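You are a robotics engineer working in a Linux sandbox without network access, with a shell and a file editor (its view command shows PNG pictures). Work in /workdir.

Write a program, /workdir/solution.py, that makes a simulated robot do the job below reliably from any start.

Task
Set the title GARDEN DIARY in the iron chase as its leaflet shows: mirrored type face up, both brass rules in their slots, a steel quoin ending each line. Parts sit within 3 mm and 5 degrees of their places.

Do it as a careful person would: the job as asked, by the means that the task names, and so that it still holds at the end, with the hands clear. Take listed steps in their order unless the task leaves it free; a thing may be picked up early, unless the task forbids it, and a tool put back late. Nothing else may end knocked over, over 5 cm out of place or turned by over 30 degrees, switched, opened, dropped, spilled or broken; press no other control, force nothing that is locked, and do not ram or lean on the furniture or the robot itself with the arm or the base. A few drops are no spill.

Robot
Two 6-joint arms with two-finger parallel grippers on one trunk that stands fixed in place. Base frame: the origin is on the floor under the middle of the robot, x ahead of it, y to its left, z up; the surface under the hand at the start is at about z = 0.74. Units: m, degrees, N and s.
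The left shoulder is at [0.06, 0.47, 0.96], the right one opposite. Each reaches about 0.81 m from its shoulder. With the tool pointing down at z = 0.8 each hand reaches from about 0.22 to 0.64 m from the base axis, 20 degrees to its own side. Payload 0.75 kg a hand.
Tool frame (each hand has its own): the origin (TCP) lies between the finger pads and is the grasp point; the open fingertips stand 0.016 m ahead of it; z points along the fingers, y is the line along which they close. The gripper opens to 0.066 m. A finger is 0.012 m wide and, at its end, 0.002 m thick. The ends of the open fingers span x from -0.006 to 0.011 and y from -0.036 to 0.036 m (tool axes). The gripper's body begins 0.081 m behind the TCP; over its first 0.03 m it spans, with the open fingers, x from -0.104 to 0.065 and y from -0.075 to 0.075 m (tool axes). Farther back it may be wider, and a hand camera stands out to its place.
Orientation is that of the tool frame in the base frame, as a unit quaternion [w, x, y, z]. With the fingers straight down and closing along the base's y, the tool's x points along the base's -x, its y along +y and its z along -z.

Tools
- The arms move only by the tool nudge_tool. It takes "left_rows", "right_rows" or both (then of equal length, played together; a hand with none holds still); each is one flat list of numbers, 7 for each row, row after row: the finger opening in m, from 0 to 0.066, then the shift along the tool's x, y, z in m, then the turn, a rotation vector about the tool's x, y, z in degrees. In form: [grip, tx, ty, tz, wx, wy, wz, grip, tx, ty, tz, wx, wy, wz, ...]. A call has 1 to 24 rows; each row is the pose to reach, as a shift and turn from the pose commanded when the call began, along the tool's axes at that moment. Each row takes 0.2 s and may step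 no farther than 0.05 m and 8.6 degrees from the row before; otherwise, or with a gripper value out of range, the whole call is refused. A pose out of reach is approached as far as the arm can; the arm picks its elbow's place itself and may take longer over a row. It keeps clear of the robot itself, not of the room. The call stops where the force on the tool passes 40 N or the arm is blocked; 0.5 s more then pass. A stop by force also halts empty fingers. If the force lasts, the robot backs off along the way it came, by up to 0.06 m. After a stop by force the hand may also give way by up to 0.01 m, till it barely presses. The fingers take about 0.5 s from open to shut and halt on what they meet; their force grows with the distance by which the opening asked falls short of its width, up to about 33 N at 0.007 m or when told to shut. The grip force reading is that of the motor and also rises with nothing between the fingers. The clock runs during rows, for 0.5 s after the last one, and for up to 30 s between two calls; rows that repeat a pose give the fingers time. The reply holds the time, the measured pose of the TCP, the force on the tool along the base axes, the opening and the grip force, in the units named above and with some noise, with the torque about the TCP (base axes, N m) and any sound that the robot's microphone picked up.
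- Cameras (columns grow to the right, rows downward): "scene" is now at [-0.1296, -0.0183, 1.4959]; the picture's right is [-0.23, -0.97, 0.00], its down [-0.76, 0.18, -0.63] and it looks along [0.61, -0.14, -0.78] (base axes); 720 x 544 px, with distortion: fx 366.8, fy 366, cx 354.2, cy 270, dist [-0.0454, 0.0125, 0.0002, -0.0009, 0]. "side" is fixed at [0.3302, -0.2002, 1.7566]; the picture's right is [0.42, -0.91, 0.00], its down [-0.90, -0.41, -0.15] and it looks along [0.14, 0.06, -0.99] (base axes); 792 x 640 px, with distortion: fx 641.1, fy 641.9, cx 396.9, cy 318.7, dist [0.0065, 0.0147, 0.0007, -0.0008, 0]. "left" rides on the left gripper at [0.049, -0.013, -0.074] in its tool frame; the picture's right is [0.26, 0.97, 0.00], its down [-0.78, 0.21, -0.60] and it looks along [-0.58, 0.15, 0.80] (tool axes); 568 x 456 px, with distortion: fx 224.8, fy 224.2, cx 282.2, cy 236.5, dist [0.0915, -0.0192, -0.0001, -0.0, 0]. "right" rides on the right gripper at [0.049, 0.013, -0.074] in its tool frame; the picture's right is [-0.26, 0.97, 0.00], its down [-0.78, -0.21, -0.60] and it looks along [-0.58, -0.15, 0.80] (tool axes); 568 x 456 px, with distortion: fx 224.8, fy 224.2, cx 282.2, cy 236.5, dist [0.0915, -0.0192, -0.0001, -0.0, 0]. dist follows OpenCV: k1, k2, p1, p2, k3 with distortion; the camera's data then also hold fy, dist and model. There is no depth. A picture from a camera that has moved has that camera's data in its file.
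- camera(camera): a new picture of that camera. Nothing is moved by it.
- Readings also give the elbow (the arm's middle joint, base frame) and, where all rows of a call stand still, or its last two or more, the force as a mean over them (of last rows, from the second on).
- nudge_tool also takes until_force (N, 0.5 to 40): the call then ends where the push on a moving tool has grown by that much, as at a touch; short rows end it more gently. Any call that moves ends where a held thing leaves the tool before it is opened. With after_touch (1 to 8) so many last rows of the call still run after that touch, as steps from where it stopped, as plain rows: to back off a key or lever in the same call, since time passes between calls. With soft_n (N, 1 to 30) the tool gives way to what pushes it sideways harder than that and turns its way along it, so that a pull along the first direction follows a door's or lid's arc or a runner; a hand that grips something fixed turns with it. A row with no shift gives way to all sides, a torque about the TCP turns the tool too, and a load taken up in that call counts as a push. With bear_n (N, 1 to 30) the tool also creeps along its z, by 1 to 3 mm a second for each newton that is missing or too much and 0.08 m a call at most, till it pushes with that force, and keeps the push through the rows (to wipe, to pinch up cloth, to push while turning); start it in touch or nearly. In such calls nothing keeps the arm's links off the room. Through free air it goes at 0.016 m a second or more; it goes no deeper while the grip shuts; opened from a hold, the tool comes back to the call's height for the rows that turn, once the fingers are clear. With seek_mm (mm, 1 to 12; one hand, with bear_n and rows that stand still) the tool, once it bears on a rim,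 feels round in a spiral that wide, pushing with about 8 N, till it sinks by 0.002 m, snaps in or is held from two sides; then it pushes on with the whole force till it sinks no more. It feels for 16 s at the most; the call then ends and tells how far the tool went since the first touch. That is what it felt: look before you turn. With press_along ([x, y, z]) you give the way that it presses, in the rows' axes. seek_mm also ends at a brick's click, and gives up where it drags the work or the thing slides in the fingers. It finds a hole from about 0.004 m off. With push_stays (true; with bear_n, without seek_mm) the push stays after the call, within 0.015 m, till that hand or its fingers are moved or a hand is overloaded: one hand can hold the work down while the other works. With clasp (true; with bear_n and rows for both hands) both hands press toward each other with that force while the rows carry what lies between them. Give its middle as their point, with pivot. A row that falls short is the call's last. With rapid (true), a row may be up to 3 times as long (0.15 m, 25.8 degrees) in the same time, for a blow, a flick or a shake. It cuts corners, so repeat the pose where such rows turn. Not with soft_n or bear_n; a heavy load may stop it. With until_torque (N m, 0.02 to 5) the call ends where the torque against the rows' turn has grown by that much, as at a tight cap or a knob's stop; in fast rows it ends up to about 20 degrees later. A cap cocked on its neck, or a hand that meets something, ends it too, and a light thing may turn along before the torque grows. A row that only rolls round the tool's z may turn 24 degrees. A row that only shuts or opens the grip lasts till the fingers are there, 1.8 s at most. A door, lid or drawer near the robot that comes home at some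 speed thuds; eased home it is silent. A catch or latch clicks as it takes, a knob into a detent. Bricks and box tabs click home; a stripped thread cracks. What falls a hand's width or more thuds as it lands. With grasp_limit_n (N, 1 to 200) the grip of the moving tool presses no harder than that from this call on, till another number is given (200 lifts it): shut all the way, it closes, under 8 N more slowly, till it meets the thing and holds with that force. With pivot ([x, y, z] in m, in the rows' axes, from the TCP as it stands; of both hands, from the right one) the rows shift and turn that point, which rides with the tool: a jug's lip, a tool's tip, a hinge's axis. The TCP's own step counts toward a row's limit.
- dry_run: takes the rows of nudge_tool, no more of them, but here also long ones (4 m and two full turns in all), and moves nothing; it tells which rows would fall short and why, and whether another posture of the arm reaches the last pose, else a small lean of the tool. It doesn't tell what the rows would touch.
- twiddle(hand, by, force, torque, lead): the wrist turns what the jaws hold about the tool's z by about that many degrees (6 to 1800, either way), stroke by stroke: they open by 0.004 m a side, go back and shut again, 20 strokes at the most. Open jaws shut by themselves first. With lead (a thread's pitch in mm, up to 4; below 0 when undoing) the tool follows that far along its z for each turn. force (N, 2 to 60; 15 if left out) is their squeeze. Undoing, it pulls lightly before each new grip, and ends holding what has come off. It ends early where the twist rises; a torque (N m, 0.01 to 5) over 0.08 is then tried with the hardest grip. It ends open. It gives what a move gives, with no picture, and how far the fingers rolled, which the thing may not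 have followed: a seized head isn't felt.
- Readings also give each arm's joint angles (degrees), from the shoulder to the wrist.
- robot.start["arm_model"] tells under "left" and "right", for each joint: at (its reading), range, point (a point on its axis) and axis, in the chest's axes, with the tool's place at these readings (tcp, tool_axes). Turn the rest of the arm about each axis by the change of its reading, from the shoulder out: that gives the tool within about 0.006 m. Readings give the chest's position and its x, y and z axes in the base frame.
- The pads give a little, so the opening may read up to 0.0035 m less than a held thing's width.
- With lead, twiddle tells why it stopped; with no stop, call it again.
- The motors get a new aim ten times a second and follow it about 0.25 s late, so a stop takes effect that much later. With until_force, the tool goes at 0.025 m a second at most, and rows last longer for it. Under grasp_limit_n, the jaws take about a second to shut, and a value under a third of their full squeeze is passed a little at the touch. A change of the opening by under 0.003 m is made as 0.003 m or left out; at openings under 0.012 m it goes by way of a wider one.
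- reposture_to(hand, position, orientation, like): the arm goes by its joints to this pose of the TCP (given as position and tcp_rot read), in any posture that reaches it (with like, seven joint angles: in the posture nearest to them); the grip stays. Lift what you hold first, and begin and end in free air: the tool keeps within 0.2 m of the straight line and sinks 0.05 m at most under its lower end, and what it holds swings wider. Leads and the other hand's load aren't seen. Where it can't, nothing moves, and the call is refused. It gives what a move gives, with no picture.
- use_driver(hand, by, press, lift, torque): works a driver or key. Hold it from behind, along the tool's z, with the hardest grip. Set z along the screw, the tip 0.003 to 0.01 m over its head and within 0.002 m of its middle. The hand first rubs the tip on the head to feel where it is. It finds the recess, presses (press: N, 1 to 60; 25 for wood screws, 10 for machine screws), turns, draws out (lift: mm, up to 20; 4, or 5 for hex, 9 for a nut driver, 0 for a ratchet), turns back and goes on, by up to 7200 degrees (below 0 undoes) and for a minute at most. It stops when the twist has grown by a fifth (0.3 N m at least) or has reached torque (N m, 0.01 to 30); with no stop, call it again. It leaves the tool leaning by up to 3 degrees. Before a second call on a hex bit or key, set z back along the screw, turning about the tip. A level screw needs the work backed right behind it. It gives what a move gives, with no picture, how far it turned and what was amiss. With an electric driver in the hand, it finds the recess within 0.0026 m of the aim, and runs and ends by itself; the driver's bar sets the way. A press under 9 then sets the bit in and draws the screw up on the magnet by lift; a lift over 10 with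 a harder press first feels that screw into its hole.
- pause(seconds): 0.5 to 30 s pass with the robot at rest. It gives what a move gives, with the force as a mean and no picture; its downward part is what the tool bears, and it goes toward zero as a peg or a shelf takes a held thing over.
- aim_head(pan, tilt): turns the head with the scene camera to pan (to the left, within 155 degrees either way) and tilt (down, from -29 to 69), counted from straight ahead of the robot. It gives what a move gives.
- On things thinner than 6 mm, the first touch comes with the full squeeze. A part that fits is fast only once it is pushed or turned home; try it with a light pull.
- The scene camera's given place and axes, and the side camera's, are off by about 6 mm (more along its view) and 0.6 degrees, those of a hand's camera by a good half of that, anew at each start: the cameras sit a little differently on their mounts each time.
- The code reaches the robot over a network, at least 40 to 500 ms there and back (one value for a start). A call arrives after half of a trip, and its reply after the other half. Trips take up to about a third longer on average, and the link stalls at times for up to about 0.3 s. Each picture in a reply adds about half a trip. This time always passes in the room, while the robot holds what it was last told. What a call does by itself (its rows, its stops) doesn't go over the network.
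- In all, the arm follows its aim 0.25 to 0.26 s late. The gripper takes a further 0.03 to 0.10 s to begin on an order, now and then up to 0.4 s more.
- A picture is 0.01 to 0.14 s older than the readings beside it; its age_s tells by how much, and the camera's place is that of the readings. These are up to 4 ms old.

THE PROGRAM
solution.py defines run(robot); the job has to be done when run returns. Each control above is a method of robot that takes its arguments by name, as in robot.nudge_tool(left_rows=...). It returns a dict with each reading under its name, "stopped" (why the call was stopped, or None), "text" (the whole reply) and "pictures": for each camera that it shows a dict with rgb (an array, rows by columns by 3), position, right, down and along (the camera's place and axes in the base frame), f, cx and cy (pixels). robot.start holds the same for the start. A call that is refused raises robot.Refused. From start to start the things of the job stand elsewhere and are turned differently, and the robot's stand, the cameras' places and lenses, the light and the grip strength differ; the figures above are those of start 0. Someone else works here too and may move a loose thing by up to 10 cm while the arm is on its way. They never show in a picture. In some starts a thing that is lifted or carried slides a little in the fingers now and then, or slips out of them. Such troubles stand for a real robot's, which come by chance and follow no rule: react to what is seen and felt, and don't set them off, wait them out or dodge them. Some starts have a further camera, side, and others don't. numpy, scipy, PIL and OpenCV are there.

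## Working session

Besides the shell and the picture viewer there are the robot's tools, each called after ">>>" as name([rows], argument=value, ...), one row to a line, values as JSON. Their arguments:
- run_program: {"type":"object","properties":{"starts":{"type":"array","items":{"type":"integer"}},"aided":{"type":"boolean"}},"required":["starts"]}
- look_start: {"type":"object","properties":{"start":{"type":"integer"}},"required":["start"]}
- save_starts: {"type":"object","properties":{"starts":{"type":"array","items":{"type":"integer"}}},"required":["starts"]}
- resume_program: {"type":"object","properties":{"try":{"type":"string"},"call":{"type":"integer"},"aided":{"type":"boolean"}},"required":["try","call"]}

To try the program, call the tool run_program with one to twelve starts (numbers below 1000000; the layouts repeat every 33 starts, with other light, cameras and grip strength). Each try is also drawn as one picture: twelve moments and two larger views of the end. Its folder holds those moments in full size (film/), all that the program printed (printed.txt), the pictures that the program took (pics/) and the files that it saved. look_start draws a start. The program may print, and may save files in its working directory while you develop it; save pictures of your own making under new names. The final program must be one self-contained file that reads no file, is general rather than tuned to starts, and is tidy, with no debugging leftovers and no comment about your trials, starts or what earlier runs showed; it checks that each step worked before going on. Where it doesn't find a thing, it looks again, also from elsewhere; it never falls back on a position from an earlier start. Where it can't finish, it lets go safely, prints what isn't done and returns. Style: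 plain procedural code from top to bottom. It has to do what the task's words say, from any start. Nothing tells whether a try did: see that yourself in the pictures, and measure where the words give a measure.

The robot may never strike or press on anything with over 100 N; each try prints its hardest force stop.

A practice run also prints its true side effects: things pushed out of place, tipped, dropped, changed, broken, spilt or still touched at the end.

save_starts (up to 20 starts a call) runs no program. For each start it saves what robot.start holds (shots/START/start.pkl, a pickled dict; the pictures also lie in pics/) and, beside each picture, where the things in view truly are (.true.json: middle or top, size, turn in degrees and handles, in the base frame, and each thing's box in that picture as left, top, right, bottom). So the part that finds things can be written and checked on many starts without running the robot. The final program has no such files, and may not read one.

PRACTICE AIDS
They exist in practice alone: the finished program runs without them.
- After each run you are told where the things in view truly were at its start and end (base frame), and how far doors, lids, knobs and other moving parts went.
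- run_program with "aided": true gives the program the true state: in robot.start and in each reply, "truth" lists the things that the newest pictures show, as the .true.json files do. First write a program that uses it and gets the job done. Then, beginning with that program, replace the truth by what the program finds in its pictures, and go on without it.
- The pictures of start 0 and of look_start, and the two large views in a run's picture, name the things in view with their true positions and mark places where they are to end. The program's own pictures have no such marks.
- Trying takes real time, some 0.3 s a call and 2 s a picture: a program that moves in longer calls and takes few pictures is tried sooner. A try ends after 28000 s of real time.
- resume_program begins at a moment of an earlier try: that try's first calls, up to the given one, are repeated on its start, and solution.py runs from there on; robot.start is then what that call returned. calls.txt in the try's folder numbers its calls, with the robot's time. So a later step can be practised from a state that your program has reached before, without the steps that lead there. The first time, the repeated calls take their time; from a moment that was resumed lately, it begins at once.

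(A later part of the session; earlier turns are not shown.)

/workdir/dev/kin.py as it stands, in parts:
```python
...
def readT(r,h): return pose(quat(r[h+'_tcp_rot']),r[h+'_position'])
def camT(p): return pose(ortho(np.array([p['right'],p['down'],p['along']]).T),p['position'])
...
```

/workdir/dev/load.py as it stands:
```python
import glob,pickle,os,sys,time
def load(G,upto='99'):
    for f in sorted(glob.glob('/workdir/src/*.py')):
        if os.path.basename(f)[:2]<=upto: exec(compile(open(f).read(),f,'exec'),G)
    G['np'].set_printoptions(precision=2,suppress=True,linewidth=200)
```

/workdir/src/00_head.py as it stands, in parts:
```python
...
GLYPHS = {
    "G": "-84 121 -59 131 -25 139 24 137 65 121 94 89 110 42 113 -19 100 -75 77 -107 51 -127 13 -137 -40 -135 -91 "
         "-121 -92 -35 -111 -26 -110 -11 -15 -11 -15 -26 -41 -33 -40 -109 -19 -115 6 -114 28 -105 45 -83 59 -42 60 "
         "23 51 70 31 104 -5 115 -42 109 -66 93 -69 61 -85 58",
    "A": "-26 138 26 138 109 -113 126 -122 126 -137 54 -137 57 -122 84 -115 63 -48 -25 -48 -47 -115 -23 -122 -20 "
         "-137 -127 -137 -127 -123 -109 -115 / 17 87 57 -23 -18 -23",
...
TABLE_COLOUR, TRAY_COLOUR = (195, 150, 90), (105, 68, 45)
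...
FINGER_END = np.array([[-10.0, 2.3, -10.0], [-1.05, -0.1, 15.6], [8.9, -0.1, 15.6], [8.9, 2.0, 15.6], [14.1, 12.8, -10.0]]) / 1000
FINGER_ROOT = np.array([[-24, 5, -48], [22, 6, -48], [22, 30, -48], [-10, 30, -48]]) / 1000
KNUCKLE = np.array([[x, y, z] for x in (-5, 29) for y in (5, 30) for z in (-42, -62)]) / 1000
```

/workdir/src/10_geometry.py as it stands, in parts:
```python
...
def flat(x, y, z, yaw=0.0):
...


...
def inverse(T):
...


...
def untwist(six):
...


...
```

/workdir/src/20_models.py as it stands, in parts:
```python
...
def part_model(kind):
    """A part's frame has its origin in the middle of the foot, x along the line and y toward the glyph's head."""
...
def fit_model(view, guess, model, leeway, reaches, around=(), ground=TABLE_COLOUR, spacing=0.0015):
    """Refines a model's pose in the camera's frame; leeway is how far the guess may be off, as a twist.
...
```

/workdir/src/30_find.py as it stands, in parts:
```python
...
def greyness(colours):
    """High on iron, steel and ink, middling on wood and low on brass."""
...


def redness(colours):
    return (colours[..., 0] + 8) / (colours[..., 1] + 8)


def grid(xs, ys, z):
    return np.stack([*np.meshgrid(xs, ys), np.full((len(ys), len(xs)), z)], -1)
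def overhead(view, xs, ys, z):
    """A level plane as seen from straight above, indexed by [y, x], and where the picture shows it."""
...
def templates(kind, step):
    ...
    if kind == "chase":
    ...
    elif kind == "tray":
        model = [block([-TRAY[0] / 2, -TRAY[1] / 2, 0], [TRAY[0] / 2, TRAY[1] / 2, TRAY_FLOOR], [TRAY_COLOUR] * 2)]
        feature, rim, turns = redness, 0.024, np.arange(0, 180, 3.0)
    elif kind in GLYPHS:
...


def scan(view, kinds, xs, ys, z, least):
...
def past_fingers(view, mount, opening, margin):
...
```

```bash
cd /workdir && export OPENBLAS_NUM_THREADS=1 && python - <<'E'
s=open('src/00_head.py').read()
s=s.replace("FINGER_ROOT = np.array([[-24, 5, -48], [22, 6, -48], [22, 30, -48], [-10, 30, -48]]) / 1000","FINGER_ROOT = np.array([[-34, 7, -75], [22, 6, -48], [22, 30, -48], [22, 30, -75], [22, 6, -75]]) / 1000")
open('src/00_head.py','w').write(s)
s=open('src/30_find.py').read()
s=s.replace('''def redness(colours):
    return (colours[..., 0] + 8) / (colours[..., 1] + 8)


''','').replace("redness, 0.024","brightness, 0.024")
open('src/30_find.py','w').write(s)
s=open('tmp/sc1.py').read()
s=s.replace("    tr=scan","    im,sh=overhead(v,np.arange(.25,.6,.005),np.arange(-.5,.3,.005),.74);g0=np.percentile(greyness(im),30);v['open']=(greyness(cv2.blur(v['image'],(3,3)))<1.45*g0).astype(np.uint8)\n    tr=scan")
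open('tmp/sc1.py','w').write(s)
E
python tmp/sc1.py | cut -c1-150 | awk 'NR%2==0'
cat > tmp/de1.py <<'E'
import sys; sys.path.insert(0,'/workdir/dev')
from load import *; load(globals(),'30')
from kin import camT,readT
g,E=pickle.load(open('tmp/fi2.pkl','rb'))
K=[*GLYPHS];stat=[]
for ri,run in enumerate(('008_start30','008_start8')):
    L=pickle.load(open(f'runs/{run}/log.pkl','rb'))
    for i,e in list(enumerate(L['log']))[2:]:
        if 'pics' not in e or ('gap' in e['tag'] and '0.066' not in e['tag']) or (i%6 and 'gap' not in e['tag']): continue
        p=e['pics'][0];h=e['h'];er=untwist(E[ri*2+(h=='right')]);Tc=camT(p)@inverse(er)
        v=dict(p,image=p['rgb'].astype(np.float32),T=Tc,open=past_fingers(p,inverse(readT(e['r'],h))@Tc,.066,2))
        c=Tc[:2,3];xs=np.arange(-.25,.25,.002)+c[0];ys=np.arange(-.25,.25,.002)+c[1];t0=time.time()
        m=scan(v,K,xs,ys,.766,.6);t1=time.time();m+=scan(v,['quoin','rule'],xs,ys,.765,.5);t2=time.time()
        groups=[]
        for x in m:
            for gq in groups:
                if np.hypot(gq[0][2]-x[2],gq[0][3]-x[3])<.014: gq.append(x);break
            else: groups.append([x])
        print(run,i,e['tag'],round(t1-t0,1),round(t2-t1,1))
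        for gq in groups:
            s=''
            for sc,k,x,y,yaw in gq[:3]:
                f=fit_model(v,inverse(Tc)@flat(x,y,.744,yaw),part_model(k),(.01,.01,.008,.07,.07,.2),(5,3,2),ground=TRAY_COLOUR)
                s+=' %s %.2f/%.2f(%d)'%(k,sc,f['share'],f['count'])
            t=min(p['truth'],key=lambda t:np.hypot(t['centre'][0]-x,t['centre'][1]-y));d=np.hypot(t['centre'][0]-x,t['centre'][1]-y)
            print('   ',t['name'][-10:] if d<.03 else '-','%.2f'%np.linalg.norm([x,y,.765]-Tc[:3,3]),s)
E
python tmp/de1.py
```

```text
1 [0.69 0.39] [-9.  2.] -1.0 [[0.46, 0.55, -0.4, 3.0], [0.45, 0.56, 0.13, 3.0]] 0.2 0.1
3 [0.56 0.35] [-7.  9.] 1.0 [[0.5, 0.53, 0.16, 3.0], [0.47, 0.57, -0.36, 159.0]] 0.2 0.1
5 [0.61 0.36] [-11.   3.] 1.0 [[0.65, 0.43, -0.42, 6.0], [0.55, 0.46, 0.11, 18.0], [0.33, 0.77, -0.34, 141.0]] 0.2 0.1
7 [0.74 0.36] [1. 3.] 0.0 [[0.64, 0.47, -0.37, 162.0], [0.43, 0.56, 0.17, 171.0], [0.39, 0.44, -0.1, 174.0]] 0.2 0.1
9 [0.78 0.35] [3. 2.] -1.0 [[0.62, 0.47, -0.43, 159.0], [0.53, 0.48, 0.16, 87.0], [0.31, 0.49, -0.14, 6.0]] 0.2 0.1
11 [0.8  0.36] [-6. -7.] -2.0 [[0.54, 0.46, -0.39, 96.0], [0.43, 0.54, 0.15, 177.0], [0.38, 0.39, -0.11, 3.0]] 0.2 0.1
13 [0.66 0.37] [-8. -2.] -2.0 [[0.54, 0.42, -0.42, 111.0], [0.44, 0.49, 0.09, 177.0], [0.43, 0.81, 0.3, 69.0]] 0.2 0.1
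15 [0.7  0.32] [ -9. -10.] -1.0 [[0.61, 0.49, -0.42, 177.0], [0.38, 0.78, -0.42, 84.0], [0.36, 0.47, -0.16, 177.0]] 0.2 0.1
17 [0.74] [-1. -3.] -2.0 [[0.58, 0.46, -0.43, 18.0], [0.53, 0.52, 0.13, 3.0], [0.39, 0.81, 0.21, 87.0]] 0.2 0.1
19 [0.69 0.35] [8. 3.] 0.0 [[0.51, 0.53, -0.4, 117.0], [0.46, 0.54, 0.19, 12.0], [0.35, 0.48, -0.1, 3.0]] 0.2 0.1
21 [0.71 0.4 ] [-1.  0.] 0.0 [[0.58, 0.48, 0.12, 165.0], [0.43, 0.49, -0.45, 96.0], [0.36, 0.51, -0.15, 6.0]] 0.2 0.1
23 [0.81 0.33] [-3. -1.] 1.0 [[0.55, 0.53, -0.42, 12.0], [0.41, 0.45, 0.16, 93.0], [0.38, 0.49, -0.15, 12.0]] 0.2 0.1
25 [0.72 0.38] [-5.  4.] 0.0 [[0.54, 0.53, 0.18, 18.0], [0.42, 0.53, -0.32, 3.0], [0.32, 0.75, 0.36, 174.0]] 0.2 0.1
27 [0.83 0.37] [5. 2.] 0.0 [[0.62, 0.57, -0.4, 174.0], [0.44, 0.52, 0.12, 174.0], [0.35, 0.48, -0.14, 177.0]] 0.2 0.1
29 [0.85 0.4 ] [11. -8.] 1.0 [[0.7, 0.45, 0.13, 174.0], [0.53, 0.48, -0.42, 93.0], [0.43, 0.45, -0.15, 3.0]] 0.2 0.1
31 [0.71 0.43] [8. 3.] 0.0 [[0.56, 0.53, -0.45, 177.0], [0.55, 0.5, 0.1, 171.0], [0.39, 0.47, -0.16, 3.0]] 0.2 0.1
008_start30 6 letter d type 0.1 0.1
    f ornament 0.13  leaf 0.92/0.92(91)
    ter d type 0.13  D 0.90/0.99(215) I 0.81/0.82(148) E 0.69/0.50(110)
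    ter a type 0.15  A 0.87/0.96(192) I 0.68/0.32(47) Y 0.61/0.30(47)
    - 0.15  I 0.87/0.39(46) Y 0.80/0.18(35) A 0.78/0.11(25)
    - 0.17  I 0.86/0.32(37) Y 0.76/0.13(21) A 0.74/0.16(30)
    - 0.17  I 0.85/0.32(43) A 0.73/0.18(40) E 0.64/0.12(25)
    - 0.25  I 0.85/0.23(33) I 0.84/0.21(31) I 0.83/0.24(32)
    - 0.16  I 0.85/0.35(47) Y 0.80/0.17(33) A 0.78/0.19(41)
    - 0.16  I 0.85/0.33(47) E 0.65/0.12(26)
    - 0.25  I 0.85/0.22(31) I 0.85/0.24(34) I 0.84/0.22(31)
    - 0.17  I 0.82/0.28(39) I 0.82/0.32(46) Y 0.75/0.15(27)
    ter a type 0.14  I 0.82/0.21(30) Y 0.66/0.08(15) leaf 0.63/0.13(16)
    - 0.16  I 0.81/0.36(47) Y 0.76/0.14(24) A 0.75/0.18(38)
    - 0.23  I 0.81/0.22(16) Y 0.74/0.16(15) A 0.70/0.19(24)
    ter a type 0.17  I 0.80/0.37(45) E 0.60/0.28(41)
    - 0.17  I 0.80/0.24(31) Y 0.77/0.11(20) Y 0.76/0.12(22)
    ter i type 0.14  leaf 0.80/0.25(26) A 0.61/0.13(22)
    - 0.26  A 0.79/0.25(57) Y 0.76/0.20(37) leaf 0.72/0.25(29)
    - 0.19  I 0.78/0.28(34) Y 0.73/0.19(27) leaf 0.72/0.15(19)
    - 0.25  Y 0.77/0.20(37) A 0.76/0.21(46)
    - 0.23  I 0.77/0.26(37) I 0.70/0.26(37) I 0.68/0.26(36)
    - 0.22  I 0.70/0.23(34) I 0.69/0.29(42) I 0.68/0.27(38)
    - 0.16  leaf 0.70/0.00(0)
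    ter d type 0.13  I 0.70/0.19(30) A 0.61/0.13(30)
    ter d type 0.12  I 0.69/0.20(33)
    - 0.21  I 0.69/0.29(32)
    - 0.23  leaf 0.69/0.23(23)
    - 0.24  leaf 0.68/0.19(18) N 0.63/0.17(36) quoin 0.68/0.45(58)
    - 0.24  leaf 0.67/0.17(22) A 0.62/0.27(57)
    - 0.34  I 0.67/0.23(18)
    ter a type 0.14  A 0.64/0.00(0) Y 0.64/0.07(9) I 0.63/0.10(12)
    f ornament 0.13  I 0.63/0.09(13) Y 0.63/0.00(0)
    - 0.28  Y 0.63/0.10(17) A 0.62/0.10(15) I 0.61/0.37(38)
    - 0.23  leaf 0.62/0.10(13)
    - 0.27  R 0.62/0.24(50) leaf 0.62/0.09(11) Y 0.60/0.23(42)
    - 0.23  leaf 0.61/0.12(16)
    - 0.17  rule 0.57/0.00(0)
    - 0.26  quoin 0.57/0.39(52)
    - 0.24  quoin 0.52/0.00(0)
008_start30 12 leaf ornament 0.1 0.1
    f ornament 0.13  leaf 0.95/0.96(127) I 0.74/0.16(24)
    f ornament 0.18  leaf 0.90/0.95(124) quoin 0.59/0.28(37)
    - 0.24  I 0.85/0.30(39) Y 0.75/0.17(31) A 0.75/0.13(30)
    - 0.27  I 0.85/0.30(40) A 0.75/0.12(28) Y 0.75/0.20(35)
    - 0.17  leaf 0.84/0.28(23)
    - 0.22  I 0.83/0.34(47) Y 0.74/0.25(46) A 0.71/0.26(57)
    - 0.27  I 0.82/0.32(43) Y 0.75/0.19(36) A 0.71/0.14(34)
    - 0.20  I 0.82/0.25(35) Y 0.76/0.15(28) A 0.74/0.20(41)
    ter a type 0.21  A 0.81/0.91(204) A 0.66/0.39(86) leaf 0.65/0.28(36)
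    - 0.15  leaf 0.81/0.17(22)
    ter d type 0.23  D 0.80/0.89(136) I 0.78/0.72(55) Y 0.65/0.34(61)
    - 0.28  I 0.79/0.29(36) Y 0.74/0.32(59) A 0.72/0.35(69)
    - 0.16  I 0.78/0.22(30) Y 0.73/0.08(14) E 0.64/0.15(31)
    - 0.28  I 0.78/0.27(34) Y 0.74/0.38(73) Y 0.74/0.27(48)
    ter n type 0.14  I 0.78/0.12(17) Y 0.70/0.21(42) leaf 0.69/0.23(30)
    ter i type 0.28  I 0.78/0.89(65) leaf 0.68/0.27(32) E 0.64/0.73(56)
    ter a type 0.22  I 0.77/0.40(56) E 0.62/0.23(47)
    ter i type 0.30  leaf 0.77/0.15(19) Y 0.64/0.18(32) A 0.64/0.15(32)
    - 0.21  Y 0.75/0.08(14) I 0.73/0.20(27) I 0.72/0.18(24)
    brass rule 0.18  I 0.74/0.18(25) I 0.74/0.22(31) Y 0.71/0.08(15)
    - 0.15  I 0.74/0.18(23) Y 0.65/0.06(11)
    brass rule 0.18  I 0.73/0.25(36) Y 0.64/0.07(14) Y 0.61/0.10(18)
    f ornament 0.17  I 0.72/0.27(41) leaf 0.71/0.22(28) A 0.61/0.06(13)
    ter i type 0.30  I 0.72/0.45(63) Y 0.69/0.31(56) A 0.65/0.23(46)
    ter a type 0.18  leaf 0.71/0.19(24) I 0.71/0.21(28)
    ter n type 0.15  N 0.71/0.60(138) Y 0.60/0.44(59)
    - 0.25  leaf 0.71/0.20(18)
    - 0.19  leaf 0.70/0.08(7)
    f ornament 0.16  leaf 0.70/0.19(25)
    - 0.15  I 0.70/0.22(31) E 0.65/0.14(30) I 0.62/0.23(33)
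    - 0.15  I 0.68/0.22(31) Y 0.63/0.07(14)
    brass rule 0.17  I 0.68/0.15(22) Y 0.60/0.06(11)
    f ornament 0.13  leaf 0.67/0.18(26)
    - 0.24  I 0.67/0.12(15) A 0.67/0.25(26) Y 0.65/0.17(27)
    - 0.15  I 0.67/0.23(33) Y 0.63/0.09(16)
    brass rule 0.17  E 0.66/0.15(32) I 0.61/0.20(29)
    - 0.14  leaf 0.66/0.06(7)
    ter a type 0.18  leaf 0.66/0.16(21)
    - 0.16  I 0.63/0.20(28)
    ter r type 0.15  I 0.63/0.19(22) A 0.63/0.11(21) Y 0.62/0.11(18)
    ter i type 0.26  leaf 0.63/0.20(18)
    - 0.20  Y 0.62/0.16(25)
    ter n type 0.14  Y 0.62/0.22(28) leaf 0.62/0.11(13)
    - 0.15  I 0.62/0.21(30)
    f ornament 0.13  Y 0.61/0.09(18) E 0.61/0.16(44) A 0.61/0.08(19)
    - 0.22  I 0.61/0.08(11) Y 0.61/0.15(26)
    - 0.22  N 0.60/0.24(57)
    - 0.28  E 0.60/0.15(30)
    - 0.16  quoin 0.52/0.16(22)
008_start30 18 letter r type 0.1 0.1
    f ornament 0.15  leaf 0.89/1.00(118) quoin 0.54/0.08(11)
    - 0.20  I 0.84/0.22(31)
    - 0.21  I 0.84/0.16(23) leaf 0.70/0.16(20) leaf 0.68/0.14(12)
    ter i type 0.23  I 0.83/0.90(125) Y 0.62/0.43(80)
    - 0.22  I 0.83/0.28(39) I 0.81/0.24(33) A 0.75/0.12(27)
    - 0.23  I 0.82/0.30(39) Y 0.76/0.16(30)
    - 0.21  I 0.82/0.24(33) Y 0.76/0.20(37) A 0.74/0.12(27)
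    ter r type 0.13  R 0.82/0.93(199)
    ter n type 0.14  I 0.81/0.16(25) leaf 0.68/0.09(11) A 0.66/0.11(24)
    - 0.28  I 0.79/0.38(52) Y 0.75/0.29(53) E 0.60/0.24(45)
    - 0.25  leaf 0.79/0.20(26) I 0.76/0.29(39) A 0.65/0.14(30)
    ter a type 0.16  leaf 0.79/0.14(14)
    ter n type 0.16  I 0.79/0.20(27) Y 0.70/0.07(13) A 0.63/0.07(17)
    ter d type 0.17  D 0.78/0.93(200) I 0.76/0.79(120) E 0.65/0.54(114)
    - 0.20  Y 0.77/0.21(39) A 0.72/0.16(37) leaf 0.67/0.26(32)
    - 0.27  I 0.76/0.54(64) I 0.75/0.27(34) A 0.67/0.25(51)
    - 0.18  I 0.76/0.22(31) Y 0.67/0.11(16)
    f ornament 0.14  leaf 0.76/0.19(23) I 0.67/0.15(24) A 0.66/0.07(15)
    ter i type 0.23  leaf 0.76/0.21(17)
    ter d type 0.16  leaf 0.76/0.23(29) A 0.66/0.10(24) Y 0.65/0.12(26)
    - 0.27  I 0.75/0.33(41) I 0.75/0.36(51) I 0.75/0.35(50)
    ter i type 0.25  I 0.75/0.39(54) Y 0.71/0.24(44) A 0.69/0.16(34)
    - 0.17  leaf 0.75/0.13(11)
    brass rule 0.15  I 0.74/0.06(8) Y 0.69/0.07(12) I 0.64/0.21(29)
    - 0.17  I 0.73/0.23(32) Y 0.73/0.06(11) E 0.65/0.15(32)
    - 0.27  I 0.73/0.37(53) leaf 0.61/0.13(17)
    - 0.16  I 0.72/0.22(31) E 0.64/0.14(30)
    ter r type 0.13  I 0.72/0.23(34)
    ter n type 0.15  N 0.72/0.60(144) I 0.63/0.32(45)
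    f ornament 0.13  leaf 0.72/1.00(83)
    brass rule 0.15  I 0.72/0.23(32) Y 0.67/0.04(8) A 0.64/0.11(23)
    - 0.20  leaf 0.71/0.15(20) A 0.68/0.19(48) I 0.61/0.22(30)
    - 0.28  A 0.71/0.41(87)
    - 0.13  leaf 0.71/0.06(8) A 0.62/0.05(12) Y 0.60/0.05(11)
    brass rule 0.14  I 0.70/0.21(29) E 0.64/0.13(28)
    - 0.19  I 0.69/0.19(25) Y 0.68/0.05(9) A 0.62/0.12(26)
    - 0.16  I 0.68/0.16(23) Y 0.67/0.05(10)
    - 0.14  leaf 0.68/0.11(10) A 0.67/0.23(40)
    ter d type 0.16  leaf 0.67/0.17(23)
    - 0.36  I 0.66/0.25(29)
    - 0.27  leaf 0.66/0.17(13)
    - 0.18  I 0.66/0.22(30) Y 0.61/0.07(13)
    ter a type 0.19  Y 0.64/0.33(48) Y 0.62/0.38(29)
    ter a type 0.18  A 0.61/0.99(98)
008_start30 24 brass rule 0.1 0.1
    - 0.34  I 0.84/0.45(43) Y 0.79/0.30(43) N 0.68/0.25(49)
    ter d type 0.17  leaf 0.83/0.15(19)
    - 0.32  I 0.82/0.19(25) Y 0.79/0.22(37) Y 0.79/0.20(36)
    - 0.30  I 0.81/0.23(26) A 0.70/0.15(26) N 0.68/0.12(24)
    - 0.22  I 0.81/0.23(32) I 0.80/0.24(33) Y 0.74/0.14(26)
    - 0.26  I 0.81/0.28(36) Y 0.68/0.18(33) leaf 0.63/0.09(11)
    - 0.21  I 0.81/0.23(33) Y 0.72/0.18(28) Y 0.72/0.14(25)
    - 0.23  I 0.80/0.24(33) Y 0.73/0.13(23)
    - 0.32  I 0.80/0.22(30) I 0.79/0.21(28) A 0.73/0.12(24)
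    - 0.24  I 0.80/0.27(36) A 0.75/0.15(31) Y 0.75/0.12(21)
    f ornament 0.15  leaf 0.80/0.99(102)
    - 0.27  leaf 0.80/0.15(19) I 0.70/0.29(38) Y 0.67/0.20(36)
    ter i type 0.25  I 0.79/0.85(115) Y 0.67/0.44(79) quoin 0.54/0.25(34)
    ter d type 0.19  D 0.79/0.96(192) I 0.78/0.81(114) E 0.64/0.63(132)
    - 0.24  leaf 0.78/0.23(21) I 0.74/0.27(35) Y 0.69/0.14(27)
    - 0.34  I 0.78/0.21(27) Y 0.76/0.22(39) A 0.73/0.17(34)
    ter n type 0.17  I 0.78/0.09(12) leaf 0.76/0.09(12) Y 0.69/0.07(14)
    - 0.25  I 0.76/0.27(37) leaf 0.76/0.19(22) Y 0.68/0.13(26)
    - 0.13  I 0.75/0.13(20) Y 0.63/0.06(11) E 0.61/0.11(24)
    - 0.13  I 0.75/0.15(21) Y 0.63/0.06(11)
    ter r type 0.13  I 0.75/0.21(28) leaf 0.73/0.22(28) A 0.67/0.11(29)
    brass rule 0.13  I 0.74/0.19(28) A 0.69/0.10(22) Y 0.67/0.08(16)
    brass rule 0.14  I 0.72/0.19(28) I 0.72/0.16(23) Y 0.69/0.14(26)
    - 0.26  Y 0.72/0.21(37) I 0.71/0.36(49) I 0.70/0.33(44)
    ter i type 0.21  leaf 0.72/0.17(21) leaf 0.71/0.14(17) A 0.65/0.16(35)
    f ornament 0.14  leaf 0.71/0.17(18) I 0.68/0.08(9) Y 0.63/0.14(20)
    brass rule 0.13  I 0.71/0.20(31) Y 0.68/0.10(19) E 0.61/0.17(38)
    brass rule 0.13  leaf 0.66/0.12(16)
    ter n type 0.18  N 0.66/0.80(128) I 0.60/0.41(45)
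    - 0.16  leaf 0.65/0.00(0)
    brass rule 0.13  I 0.63/0.15(22)
    - 0.34  I 0.63/0.13(16)
    - 0.13  I 0.60/0.23(30)
    - 0.36  quoin 0.79/0.21(28)
008_start30 27 gap 0.066 0.1 0.0
    - 0.32  I 0.82/0.25(35) Y 0.79/0.22(41) A 0.75/0.22(50)
    - 0.29  I 0.81/0.34(50) A 0.79/0.22(53) Y 0.77/0.18(34)
    - 0.21  I 0.80/0.19(30) I 0.79/0.18(29) Y 0.77/0.11(23)
    - 0.28  I 0.80/0.39(53) Y 0.76/0.24(41) A 0.73/0.24(55)
    - 0.26  leaf 0.79/0.11(6) A 0.71/0.15(21) I 0.71/0.43(24)
    - 0.28  I 0.79/0.24(38) E 0.67/0.17(36)
    - 0.30  A 0.79/0.21(48) leaf 0.69/0.20(25) N 0.63/0.20(57)
    - 0.27  leaf 0.78/0.14(13) Y 0.62/0.04(6) A 0.61/0.17(29)
    - 0.21  I 0.75/0.11(16) I 0.75/0.14(21) Y 0.75/0.17(33)
    - 0.30  A 0.74/0.24(54) Y 0.72/0.24(44) leaf 0.70/0.20(27)
    - 0.26  Y 0.73/0.10(16) I 0.71/0.33(29) A 0.68/0.13(22)
    - 0.21  Y 0.73/0.13(26) Y 0.71/0.16(31) leaf 0.63/0.07(10)
    - 0.30  A 0.71/0.23(46) leaf 0.69/0.18(20) Y 0.64/0.29(43)
    - 0.32  A 0.70/0.23(51) leaf 0.69/0.27(34) E 0.67/0.18(39)
    - 0.28  I 0.69/0.20(29) I 0.69/0.20(30) Y 0.68/0.15(29)
    - 0.27  I 0.69/0.21(31) I 0.67/0.22(33) Y 0.64/0.19(36)
    - 0.23  I 0.68/0.32(46) I 0.67/0.30(43) I 0.62/0.17(24)
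    - 0.30  E 0.68/0.19(41)
    - 0.25  I 0.67/0.28(42) I 0.67/0.27(40) I 0.67/0.31(45)
    - 0.29  leaf 0.67/0.24(31) Y 0.66/0.20(39) I 0.65/0.26(40)
    - 0.24  I 0.66/0.34(49) I 0.66/0.33(48) quoin 0.69/0.41(55)
    - 0.24  I 0.65/0.20(29) I 0.64/0.20(30) I 0.64/0.19(29)
    - 0.25  I 0.64/0.22(34) I 0.64/0.20(30) Y 0.61/0.15(29)
    - 0.34  leaf 0.64/0.00(0)
    - 0.26  I 0.64/0.13(19) I 0.63/0.19(28)
    - 0.31  leaf 0.64/0.16(20) Y 0.61/0.20(42)
    - 0.21  leaf 0.63/0.19(23)
    - 0.23  I 0.63/0.21(31) I 0.61/0.20(30)
    - 0.30  leaf 0.61/0.06(8)
    - 0.35  Y 0.60/0.20(39)
    - 0.29  quoin 0.72/0.10(9)
    - 0.29  quoin 0.72/0.41(51)
    - 0.24  quoin 0.71/0.45(48)
    - 0.22  quoin 0.71/0.61(62) quoin 0.65/0.58(60)
    - 0.29  quoin 0.63/0.25(34)
    - 0.33  quoin 0.62/0.00(0)
    - 0.22  quoin 0.59/0.50(75)
    - 0.22  quoin 0.58/0.39(52)
    - 0.23  quoin 0.53/0.36(50) quoin 0.53/0.37(52)
    - 0.29  rule 0.51/0.00(0)
    - 0.28  quoin 0.50/0.23(32)
008_start30 36 letter g type 0.1 0.0
    - 0.19  I 0.87/0.37(49) Y 0.81/0.16(30) A 0.79/0.13(28)
    ter g type 0.12  G 0.85/0.96(205) leaf 0.65/0.12(16) D 0.62/0.56(125)
    ter d type 0.16  I 0.83/0.75(85) I 0.81/0.39(55) D 0.73/0.94(134)
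    ter d type 0.15  I 0.83/0.26(36) Y 0.73/0.19(37) A 0.73/0.14(31)
    - 0.22  I 0.82/0.23(33) Y 0.78/0.22(40) Y 0.77/0.20(37)
    - 0.21  I 0.82/0.23(33) A 0.75/0.21(40) leaf 0.66/0.19(17)
    - 0.22  I 0.81/0.36(51) Y 0.77/0.20(38) A 0.76/0.20(46)
    teel quoin 0.15  I 0.81/0.31(43) Y 0.76/0.19(37) Y 0.75/0.24(44)
    ter y type 0.13  Y 0.80/0.98(162) I 0.68/0.34(47) A 0.66/0.36(76)
    ter e type 0.14  I 0.79/0.17(20) Y 0.72/0.09(19) A 0.67/0.07(15)
    - 0.14  leaf 0.79/0.11(12)
    ter y type 0.15  I 0.77/0.14(20) leaf 0.70/0.15(18) A 0.64/0.19(41)
    - 0.18  I 0.75/0.34(32) A 0.70/0.40(41) E 0.66/0.15(30)
    - 0.20  leaf 0.73/0.00(0) E 0.63/0.14(28)
    - 0.25  leaf 0.72/0.09(12) I 0.60/0.27(34) quoin 0.51/0.07(10)
    teel quoin 0.15  I 0.72/0.30(44) Y 0.68/0.19(35) A 0.68/0.13(28)
    teel quoin 0.13  leaf 0.71/0.10(13) A 0.64/0.17(39)
    - 0.24  leaf 0.71/0.09(9) quoin 0.60/0.22(20)
    ter d type 0.14  I 0.70/0.09(13) leaf 0.61/0.12(15)
    ter d type 0.17  Y 0.70/0.29(29)
    iron chase 0.28  A 0.70/0.14(29) leaf 0.69/0.34(32) I 0.68/0.48(63)
    ter y type 0.13  leaf 0.70/0.00(0)
    - 0.21  leaf 0.69/0.27(33)
    - 0.27  leaf 0.68/0.19(23)
    ter g type 0.12  I 0.67/0.24(37)
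    - 0.25  leaf 0.67/0.07(9) leaf 0.66/0.09(12) I 0.62/0.36(51)
    - 0.25  leaf 0.67/0.11(15) quoin 0.53/0.16(22) quoin 0.53/0.24(32)
    ter a type 0.12  I 0.66/0.18(25) I 0.64/0.31(22)
    ter r type 0.16  R 0.66/0.91(109) I 0.64/0.55(63)
    - 0.20  I 0.66/0.27(38) I 0.64/0.26(37)
    - 0.20  A 0.65/0.25(50) leaf 0.65/0.30(30) A 0.61/0.28(63)
    - 0.19  I 0.65/0.30(42)
    ter y type 0.13  I 0.64/0.08(11)
    ter e type 0.13  I 0.64/0.07(9) I 0.62/0.28(37)
    - 0.19  I 0.63/0.31(38)
    - 0.20  A 0.63/0.28(62)
    ter g type 0.12  I 0.62/0.29(46)
    teel quoin 0.14  quoin 0.88/0.67(85)
    ter a type 0.12  quoin 0.58/0.00(0)
    - 0.23  rule 0.54/0.00(0)
    - 0.23  quoin 0.53/0.27(36)
008_start30 42 letter e type 0.1 0.0
    ter e type 0.13  I 0.83/0.57(80) E 0.75/0.98(218)
< truncated lines 273-616 >
... - 0.31  Y 0.76/0.22(37) E 0.69/0.23(46)
    - 0.34  I 0.75/0.36(49) leaf 0.65/0.24(28) E 0.62/0.21(42)
    - 0.24  leaf 0.75/0.22(27) A 0.61/0.16(35)
    f ornament 0.15  leaf 0.75/0.10(10)
    - 0.20  A 0.74/0.12(25) leaf 0.74/0.12(12)
    brass rule 0.13  I 0.74/0.09(15) Y 0.69/0.11(20) A 0.60/0.05(11)
    - 0.13  I 0.72/0.13(18) Y 0.66/0.09(16)
    - 0.33  A 0.72/0.41(88) leaf 0.71/0.23(28) Y 0.62/0.31(54)
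    - 0.15  I 0.71/0.21(30) Y 0.70/0.19(23) A 0.68/0.22(40)
    f ornament 0.18  leaf 0.71/0.00(0) A 0.70/0.03(5)
    brass rule 0.13  I 0.70/0.19(32) N 0.60/0.17(44) rule 0.74/0.98(296)
    - 0.29  A 0.68/0.34(79) Y 0.67/0.32(57) leaf 0.66/0.22(27)
    brass rule 0.13  leaf 0.66/0.11(19)
    - 0.15  Y 0.62/0.13(15)
    f ornament 0.16  leaf 0.62/1.00(61)
    f ornament 0.14  I 0.62/0.00(0)
    - 0.13  I 0.60/0.00(0)
    - 0.20  leaf 0.60/0.15(19)
    - 0.31  I 0.60/0.10(13)
    - 0.33  quoin 0.62/0.28(37)
    brass rule 0.14  quoin 0.59/0.25(30)
008_start8 27 gap 0.066 0.1 0.1
    - 0.24  I 0.88/0.39(57) Y 0.77/0.28(52) A 0.74/0.25(54)
    - 0.24  I 0.83/0.37(55) Y 0.75/0.23(44) A 0.70/0.20(45)
    - 0.30  I 0.83/0.23(32) I 0.79/0.22(30) A 0.72/0.23(51)
    - 0.31  I 0.81/0.41(61) I 0.80/0.31(43) Y 0.71/0.26(46)
    - 0.28  I 0.80/0.22(32) A 0.74/0.25(51) Y 0.74/0.23(39)
    - 0.29  leaf 0.79/0.31(39) I 0.76/0.23(32) Y 0.71/0.19(37)
    - 0.33  Y 0.77/0.21(25) A 0.77/0.15(27) N 0.67/0.22(41)
    - 0.29  I 0.77/0.30(32) Y 0.73/0.24(39) A 0.72/0.24(44)
    - 0.29  A 0.74/0.21(46) Y 0.69/0.21(38) leaf 0.60/0.22(28)
    - 0.21  I 0.73/0.46(79) Y 0.68/0.22(44) E 0.64/0.21(45)
    - 0.23  I 0.73/0.37(30) Y 0.69/0.28(28) Y 0.64/0.30(37)
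    - 0.32  I 0.72/0.11(15)
    - 0.24  I 0.72/0.50(54) leaf 0.70/0.18(19) A 0.68/0.23(43)
    - 0.24  I 0.72/0.32(46) Y 0.69/0.20(39) E 0.62/0.21(44)
    - 0.26  Y 0.72/0.00(0) Y 0.70/0.00(0) A 0.67/0.00(0)
    - 0.32  Y 0.71/0.23(40) E 0.64/0.14(30)
    - 0.21  I 0.70/0.38(65) E 0.66/0.15(35)
    - 0.22  I 0.69/0.39(63) E 0.63/0.17(38) E 0.61/0.14(31)
    - 0.21  I 0.69/0.38(64)
    - 0.22  I 0.69/0.39(62) I 0.62/0.18(26)
    - 0.27  I 0.68/0.00(0) leaf 0.66/0.00(0) leaf 0.65/0.08(8)
    - 0.25  leaf 0.68/0.00(0)
    - 0.33  leaf 0.67/0.00(0)
    - 0.20  leaf 0.67/0.09(13)
    - 0.20  leaf 0.66/0.06(8) leaf 0.65/0.08(10)
    - 0.30  Y 0.66/0.08(10) A 0.66/0.06(10) Y 0.65/0.06(8)
    - 0.20  leaf 0.65/0.05(7) leaf 0.63/0.07(10)
    - 0.25  leaf 0.64/0.15(20) quoin 0.58/0.07(10)
    - 0.20  leaf 0.64/0.37(34) leaf 0.61/0.19(25) quoin 0.62/0.05(7)
    - 0.28  I 0.63/0.00(0)
    - 0.23  I 0.63/0.21(31)
    - 0.21  leaf 0.63/0.11(15) quoin 0.61/0.06(9)
    - 0.30  I 0.62/0.17(14)
    - 0.20  I 0.62/0.22(35)
    - 0.24  leaf 0.62/0.17(23)
    - 0.20  leaf 0.62/0.00(0)
    - 0.32  I 0.62/0.11(13)
    - 0.24  leaf 0.61/0.09(13)
    - 0.21  I 0.61/0.20(30) I 0.61/0.21(30)
    - 0.20  leaf 0.61/0.16(27)
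    - 0.26  I 0.61/0.08(11)
    - 0.20  leaf 0.61/0.11(16)
    - 0.24  leaf 0.61/0.20(14)
    - 0.20  I 0.61/0.29(39)
    - 0.20  leaf 0.61/0.07(10)
    - 0.26  leaf 0.60/0.00(0)
    - 0.22  I 0.60/0.10(14)
    - 0.20  I 0.60/0.19(30)
    - 0.21  I 0.60/0.21(30)
    - 0.21  I 0.60/0.21(31)
    - 0.23  quoin 0.72/0.20(27)
    - 0.22  quoin 0.70/0.21(28)
    - 0.23  quoin 0.69/0.51(69)
    - 0.23  quoin 0.68/0.46(69)
    - 0.20  quoin 0.61/0.47(58)
    - 0.24  quoin 0.57/0.11(12)
    iron chase 0.21  quoin 0.56/0.40(53)
    - 0.26  rule 0.55/0.00(0)
    iron chase 0.20  quoin 0.54/0.32(43)
    - 0.20  quoin 0.54/0.41(56)
    iron chase 0.21  quoin 0.54/0.30(40)
    - 0.20  quoin 0.53/0.41(52)
    - 0.20  quoin 0.53/0.41(61)
    - 0.22  quoin 0.53/0.35(52)
    - 0.20  quoin 0.51/0.52(77)
008_start8 36 letter g type 0.1 0.1
    ter g type 0.12  G 0.94/0.96(208) D 0.69/0.52(134)
    - 0.23  I 0.86/0.13(18) A 0.68/0.13(30) E 0.68/0.14(29)
    - 0.23  I 0.86/0.16(23) Y 0.77/0.22(40) A 0.71/0.16(37)
    - 0.21  I 0.85/0.27(36) A 0.77/0.13(29) leaf 0.63/0.08(8)
    - 0.22  I 0.84/0.13(19) E 0.63/0.12(25)
    ter r type 0.15  leaf 0.84/0.24(20)
    ter y type 0.14  Y 0.84/0.98(162) I 0.76/0.40(51) E 0.62/0.24(49)
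    teel quoin 0.15  I 0.83/0.28(41) Y 0.78/0.27(40) Y 0.76/0.15(32)
    - 0.24  I 0.82/0.12(17) I 0.79/0.16(22) Y 0.77/0.26(48)
    ter d type 0.15  D 0.81/0.93(160) I 0.79/0.76(97) I 0.71/0.53(58)
    - 0.15  I 0.81/0.27(43) Y 0.76/0.19(37) A 0.74/0.15(33)
    - 0.19  Y 0.80/0.16(27) E 0.66/0.12(24)
    - 0.28  leaf 0.80/0.16(20) quoin 0.58/0.17(23)
    ter d type 0.17  I 0.79/0.41(57) I 0.79/0.30(43) E 0.60/0.29(57)
    ter e type 0.14  I 0.79/0.24(32) I 0.76/0.14(17) Y 0.73/0.08(16)
    ter r type 0.18  I 0.77/0.28(35) leaf 0.68/0.18(18) A 0.66/0.42(47)
    ter y type 0.15  I 0.77/0.26(30) Y 0.66/0.18(32) A 0.64/0.20(35)
    - 0.20  I 0.76/0.24(34)
    - 0.21  I 0.76/0.26(37)
    ter r type 0.16  R 0.75/0.94(155) I 0.63/0.58(80)
    - 0.23  Y 0.74/0.21(38) A 0.69/0.13(30) E 0.66/0.12(23)
    - 0.26  leaf 0.72/0.15(19)
    ter e type 0.14  I 0.71/0.64(49) I 0.63/0.31(47)
    teel quoin 0.14  leaf 0.71/0.16(20) A 0.62/0.16(36)
    ter y type 0.13  I 0.70/0.12(17)
    ter g type 0.12  I 0.70/0.27(47)
    - 0.23  I 0.69/0.25(34) Y 0.60/0.25(44)
    - 0.27  leaf 0.69/0.21(25)
    - 0.14  leaf 0.69/0.00(0)
    - 0.21  I 0.68/0.28(34) leaf 0.66/0.19(21) A 0.61/0.28(51)
    - 0.24  leaf 0.67/0.31(37) Y 0.63/0.25(43) quoin 0.58/0.14(18)
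    - 0.25  leaf 0.67/0.05(7) I 0.62/0.23(30)
    - 0.26  leaf 0.67/0.06(8) leaf 0.66/0.13(17) R 0.60/0.30(68)
    ter g type 0.12  I 0.66/0.25(39)
    - 0.26  leaf 0.66/0.07(9)
    - 0.23  A 0.66/0.27(55) leaf 0.60/0.16(20)
    - 0.26  leaf 0.66/0.14(18) I 0.60/0.26(33) quoin 0.50/0.34(45)
    ter d type 0.17  leaf 0.66/0.22(17)
    - 0.26  leaf 0.65/0.05(7)
    - 0.21  A 0.64/0.23(51)
    - 0.24  leaf 0.64/0.13(16)
    - 0.22  A 0.63/0.26(57) Y 0.60/0.24(44) quoin 0.53/0.20(27)
    - 0.25  Y 0.62/0.25(45)
    - 0.21  A 0.62/0.27(60) A 0.62/0.26(60) Y 0.60/0.22(40)
    - 0.26  I 0.62/0.18(20)
    - 0.25  I 0.62/0.07(9) I 0.62/0.06(8)
    - 0.30  leaf 0.60/0.23(27)
    teel quoin 0.15  quoin 0.90/0.64(94)
    ter a type 0.12  quoin 0.63/0.00(0)
008_start8 42 letter e type 0.1 0.0
    ter e type 0.13  I 0.87/0.49(70) E 0.84/0.98(214)
    - 0.27  I 0.85/0.22(31) Y 0.76/0.35(68) A 0.70/0.20(46)
    - 0.27  I 0.84/0.22(32) Y 0.73/0.33(64) E 0.63/0.13(28)
    - 0.27  I 0.82/0.16(22) Y 0.72/0.36(58) E 0.64/0.14(25)
    - 0.27  I 0.81/0.13(17) Y 0.74/0.31(60) E 0.67/0.11(23)
    - 0.31  I 0.80/0.27(35) Y 0.74/0.21(35) A 0.72/0.13(26)
    ter a type 0.15  A 0.80/0.95(211) Y 0.64/0.23(43) I 0.62/0.26(37)
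    ter y type 0.15  Y 0.80/0.94(189) I 0.76/0.48(77) Y 0.66/0.38(71)
    ter g type 0.17  G 0.79/0.99(159)
    - 0.25  I 0.78/0.23(34) I 0.60/0.34(43)
    - 0.30  I 0.77/0.31(37) Y 0.76/0.22(34) A 0.72/0.11(20)
    ter a type 0.14  leaf 0.77/0.13(16) A 0.60/0.07(17)
    ter g type 0.15  leaf 0.77/0.25(22)
    - 0.25  I 0.77/0.24(34)
    - 0.25  I 0.76/0.24(35) I 0.60/0.43(61)
    - 0.21  leaf 0.75/0.07(7) A 0.69/0.10(16) I 0.62/0.00(0)
    ter d type 0.18  I 0.74/0.77(114) D 0.73/0.89(208) I 0.63/0.55(81)
    ter d type 0.19  leaf 0.73/0.25(26) A 0.60/0.17(35)
    - 0.33  leaf 0.69/0.16(12) A 0.65/0.25(33) Y 0.65/0.24(24)
    ter d type 0.19  leaf 0.68/0.20(26)
    ter y type 0.15  I 0.68/0.32(36)
    - 0.26  leaf 0.68/0.11(15)
    ter y type 0.14  leaf 0.68/0.12(16) A 0.61/0.20(45)
    - 0.27  leaf 0.67/0.16(21) quoin 0.54/0.22(29)
    - 0.28  leaf 0.67/0.32(40)
    - 0.24  I 0.66/0.22(32)
    - 0.26  leaf 0.65/0.14(17) A 0.61/0.28(50)
    ter a type 0.15  I 0.63/0.15(22) I 0.62/0.13(20) quoin 0.70/0.00(0)
    - 0.26  leaf 0.61/0.20(27) quoin 0.54/0.13(17)
    - 0.25  leaf 0.61/0.18(23) R 0.60/0.24(44)
    ter e type 0.13  leaf 0.61/0.00(0) leaf 0.60/0.14(19)
    - 0.13  leaf 0.61/0.00(0)
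    ter y type 0.16  leaf 0.61/0.12(15)
    ter e type 0.13  I 0.60/0.10(15)
    - 0.13  quoin 0.64/0.00(0)
    - 0.26  rule 0.56/0.00(0)
    ter a type 0.16  quoin 0.53/0.10(13)
008_start8 48 letter a type 0.1 0.1
    - 0.25  I 0.86/0.26(37) I 0.62/0.44(63)
    - 0.26  I 0.86/0.24(34) Y 0.76/0.33(66) E 0.67/0.16(33)
    ter g type 0.15  G 0.85/0.97(219) D 0.64/0.70(149)
    - 0.24  I 0.85/0.27(38) I 0.82/0.24(35)
    - 0.27  I 0.84/0.19(26) A 0.65/0.18(40) E 0.63/0.14(28)
    - 0.25  I 0.83/0.26(36) I 0.78/0.26(37)
    - 0.22  I 0.83/0.29(30) A 0.73/0.17(33) Y 0.72/0.21(30)
    - 0.27  I 0.82/0.12(16) rule 0.58/0.52(178)
    - 0.14  I 0.82/0.09(14) Y 0.78/0.14(27) A 0.76/0.05(11)
    - 0.28  I 0.82/0.25(34) Y 0.75/0.31(60) Y 0.73/0.33(65)
    ter e type 0.13  E 0.80/0.97(208) I 0.78/0.47(67) I 0.76/0.16(24)
    teel quoin 0.19  Y 0.79/0.19(33) I 0.78/0.34(42) A 0.76/0.17(32)
    ter a type 0.13  A 0.79/0.97(231) I 0.69/0.36(66) leaf 0.67/0.20(26)
    - 0.25  I 0.78/0.26(37)
    ter d type 0.19  D 0.78/0.90(199) I 0.77/0.66(93) E 0.66/0.40(80)
    - 0.26  I 0.78/0.11(16) E 0.65/0.11(23) quoin 0.58/0.16(21)
    - 0.27  I 0.77/0.15(22)
    - 0.19  I 0.77/0.23(31) Y 0.67/0.28(35) N 0.64/0.20(38)
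    ter e type 0.15  I 0.77/0.33(43) Y 0.71/0.18(34) Y 0.67/0.20(33)
    ter d type 0.19  A 0.76/0.22(48) I 0.74/0.26(39) leaf 0.71/0.25(32)
    - 0.24  I 0.76/0.25(36)
    ter e type 0.14  I 0.74/0.15(22)
    ter a type 0.14  leaf 0.74/0.12(16) I 0.66/0.06(8) Y 0.62/0.05(11)
    ter a type 0.12  I 0.71/0.19(28)
    ter g type 0.16  leaf 0.71/0.16(20)
    teel quoin 0.18  I 0.70/0.19(27) Y 0.63/0.20(38) E 0.61/0.08(17)
    - 0.28  leaf 0.69/0.15(18) quoin 0.57/0.21(28)
    ter a type 0.13  I 0.69/0.25(36)
    - 0.25  leaf 0.69/0.26(30)
    ter g type 0.16  leaf 0.69/0.12(16)
    - 0.26  Y 0.67/0.27(52) E 0.64/0.12(25)
    teel quoin 0.18  Y 0.67/0.22(40)
    - 0.14  leaf 0.66/0.00(0)
    ter e type 0.13  E 0.66/0.07(16)
    - 0.18  leaf 0.66/0.17(14) leaf 0.62/0.18(19) A 0.61/0.38(37)
    - 0.29  G 0.65/0.28(55) leaf 0.63/0.16(18) Y 0.61/0.25(43)
    - 0.25  leaf 0.64/0.09(14) leaf 0.61/0.09(13) Y 0.60/0.17(33)
    ter y type 0.16  Y 0.63/0.96(113) I 0.62/0.47(43)
    ter a type 0.13  I 0.63/0.17(28)
    - 0.26  leaf 0.63/0.11(14)
    - 0.25  R 0.62/0.28(55)
    - 0.17  I 0.62/0.17(26)
    - 0.27  leaf 0.61/0.27(34)
    - 0.25  I 0.61/0.48(67)
    - 0.13  I 0.61/0.00(0)
    - 0.25  leaf 0.61/0.10(14)
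    - 0.14  quoin 0.56/0.00(0)
008_start8 54 steel quoin 0.1 0.1
    - 0.20  I 0.83/0.38(53) Y 0.77/0.20(38) A 0.71/0.21(48)
    - 0.29  I 0.83/0.48(67) Y 0.73/0.35(67) N 0.69/0.18(45)
    - 0.21  I 0.83/0.33(46) Y 0.77/0.22(42) A 0.69/0.22(48)
    - 0.21  I 0.83/0.36(49) Y 0.74/0.26(49) A 0.72/0.22(48)
    - 0.20  I 0.83/0.31(44) A 0.68/0.22(48)
    ter r type 0.14  leaf 0.82/0.12(18)
    ter d type 0.15  I 0.82/0.21(31) Y 0.75/0.10(18) Y 0.72/0.22(35)
    - 0.20  I 0.81/0.31(45) I 0.80/0.28(41) A 0.68/0.19(43)
    ter y type 0.15  I 0.81/0.12(16) I 0.80/0.14(19) Y 0.74/0.11(18)
    - 0.20  I 0.81/0.28(40) Y 0.74/0.20(38) A 0.68/0.22(49)
    ter d type 0.14  I 0.80/0.76(100) D 0.80/0.97(199) I 0.62/0.28(40)
    ter r type 0.16  I 0.80/0.22(31) Y 0.76/0.14(27) Y 0.73/0.13(23)
    ter r type 0.15  I 0.80/0.26(36) Y 0.80/0.15(28) A 0.74/0.10(21)
    - 0.35  leaf 0.78/0.15(13)
    - 0.19  Y 0.77/0.14(23) I 0.77/0.31(37) A 0.76/0.17(30)
    ter r type 0.15  R 0.76/0.99(202) I 0.64/0.52(74) I 0.63/0.47(66)
    - 0.18  I 0.76/0.24(35)
    teel quoin 0.14  I 0.76/0.29(49) Y 0.76/0.12(25) A 0.67/0.21(47)
    - 0.27  leaf 0.75/0.10(13) Y 0.62/0.20(36)
    teel quoin 0.14  I 0.74/0.27(48) Y 0.73/0.11(21) E 0.67/0.12(27)
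    - 0.19  Y 0.73/0.22(41) Y 0.73/0.19(36) I 0.73/0.21(30)
    - 0.21  Y 0.72/0.24(41) A 0.71/0.26(58) leaf 0.70/0.21(21)
    - 0.24  leaf 0.72/0.18(23) Y 0.61/0.16(29) A 0.60/0.19(41)
    - 0.14  I 0.71/0.34(46) A 0.71/0.21(44) leaf 0.68/0.12(12)
    teel quoin 0.14  I 0.71/0.29(47) Y 0.70/0.15(29)
    - 0.26  leaf 0.71/0.14(18) I 0.61/0.28(40)
    - 0.19  A 0.70/0.27(56) A 0.68/0.26(59) leaf 0.65/0.25(28)
    - 0.13  leaf 0.70/0.13(16)
    - 0.19  Y 0.69/0.25(45) A 0.67/0.28(60) I 0.66/0.23(33)
    ter d type 0.14  I 0.69/0.09(13)
    - 0.23  leaf 0.67/0.10(9) Y 0.62/0.15(25) I 0.60/0.26(34)
    iron chase 0.26  leaf 0.67/0.07(10) leaf 0.66/0.11(14) leaf 0.64/0.06(8)
    - 0.19  Y 0.67/0.19(36) A 0.64/0.26(56)
    - 0.18  I 0.67/0.21(31)
    iron chase 0.26  leaf 0.66/0.10(13) leaf 0.66/0.08(11) quoin 0.53/0.15(21)
    ter r type 0.15  A 0.66/0.12(26)
    - 0.26  leaf 0.65/0.08(11) leaf 0.65/0.09(13)
    - 0.26  leaf 0.65/0.10(13) leaf 0.65/0.11(14) quoin 0.52/0.17(23)
    - 0.28  leaf 0.65/0.29(23)
    - 0.14  E 0.65/0.16(35)
    ter r type 0.15  I 0.65/0.17(25)
    - 0.25  Y 0.65/0.24(29)
    iron chase 0.28  E 0.64/0.17(33)
    teel quoin 0.13  I 0.64/0.22(37) quoin 0.84/0.62(77)
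    - 0.20  I 0.64/0.23(32)
    - 0.18  I 0.63/0.27(38)
    - 0.23  Y 0.62/0.17(30)
    teel quoin 0.13  I 0.62/0.19(31) Y 0.61/0.14(26)
    - 0.23  I 0.62/0.23(32) leaf 0.62/0.07(9) A 0.62/0.15(34)
    - 0.23  leaf 0.62/0.06(8) A 0.61/0.15(34) A 0.61/0.16(38)
    - 0.22  leaf 0.62/0.00(0) leaf 0.62/0.04(6) A 0.60/0.15(34)
    - 0.23  leaf 0.62/0.04(5)
    - 0.23  leaf 0.62/0.06(8) I 0.61/0.21(32) A 0.61/0.16(36)
    ter d type 0.15  leaf 0.62/0.14(13)
    ter g type 0.13  I 0.60/0.00(0) I 0.60/0.00(0)
    - 0.25  quoin 0.54/0.16(21)
008_start8 56 gap 0.066 0.1 0.0
    ter d type 0.21  D 0.93/0.96(222) I 0.85/0.80(118) G 0.70/0.69(154)
    ter g type 0.25  G 0.90/0.93(197) D 0.64/0.69(149) leaf 0.64/0.36(32)
    - 0.23  I 0.90/0.36(53) Y 0.75/0.15(28) Y 0.74/0.12(23)
    ter r type 0.26  R 0.87/0.92(197) I 0.63/0.58(90) I 0.62/0.73(113)
    - 0.23  I 0.85/0.32(46) Y 0.78/0.22(30) A 0.76/0.19(35)
    ter r type 0.25  leaf 0.83/0.23(30)
    - 0.30  leaf 0.81/0.20(19)
    - 0.21  I 0.77/0.45(70) Y 0.63/0.18(27) E 0.61/0.16(32)
    - 0.21  I 0.73/0.26(30) Y 0.71/0.23(37) A 0.65/0.25(50)
    - 0.23  Y 0.71/0.12(19) I 0.70/0.29(28) Y 0.70/0.12(18)
    - 0.23  leaf 0.71/0.05(6) leaf 0.68/0.09(12) quoin 0.65/0.11(16)
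    ter g type 0.23  leaf 0.71/0.26(32)
    ter e type 0.25  Y 0.69/0.13(23) A 0.63/0.11(16) I 0.60/0.00(0)
    - 0.27  leaf 0.69/0.07(7) leaf 0.69/0.19(20)
    ter d type 0.20  I 0.69/0.26(38)
    ter g type 0.26  leaf 0.68/0.31(31) A 0.60/0.23(38)
    ter g type 0.24  leaf 0.68/0.07(9)
    - 0.25  leaf 0.67/0.07(9) leaf 0.64/0.00(0)
    ter d type 0.20  I 0.67/0.25(41) leaf 0.60/0.10(14)
    teel quoin 0.22  leaf 0.67/0.22(29) I 0.64/0.19(30) A 0.60/0.14(33)
    - 0.24  I 0.66/0.21(18)
    - 0.25  leaf 0.64/0.00(0) quoin 0.63/0.00(0)
    - 0.21  A 0.64/0.20(46) leaf 0.62/0.24(31) quoin 0.59/0.21(29)
    - 0.27  leaf 0.64/0.00(0)
    - 0.33  leaf 0.64/0.00(0) quoin 0.57/0.00(0)
    - 0.26  leaf 0.63/0.11(10) Y 0.62/0.00(0) I 0.62/0.00(0)
    - 0.27  leaf 0.63/0.13(18)
    - 0.29  I 0.62/0.00(0) I 0.61/0.00(0)
    - 0.20  leaf 0.62/0.15(20)
    - 0.22  leaf 0.62/0.09(11) Y 0.61/0.10(19)
    teel quoin 0.22  I 0.61/0.12(18)
    ter d type 0.21  I 0.60/0.30(43)
    - 0.25  A 0.60/0.00(0)
    teel quoin 0.23  quoin 0.90/0.64(87)
    - 0.25  quoin 0.77/0.00(0)
    - 0.23  quoin 0.74/0.34(30)
```

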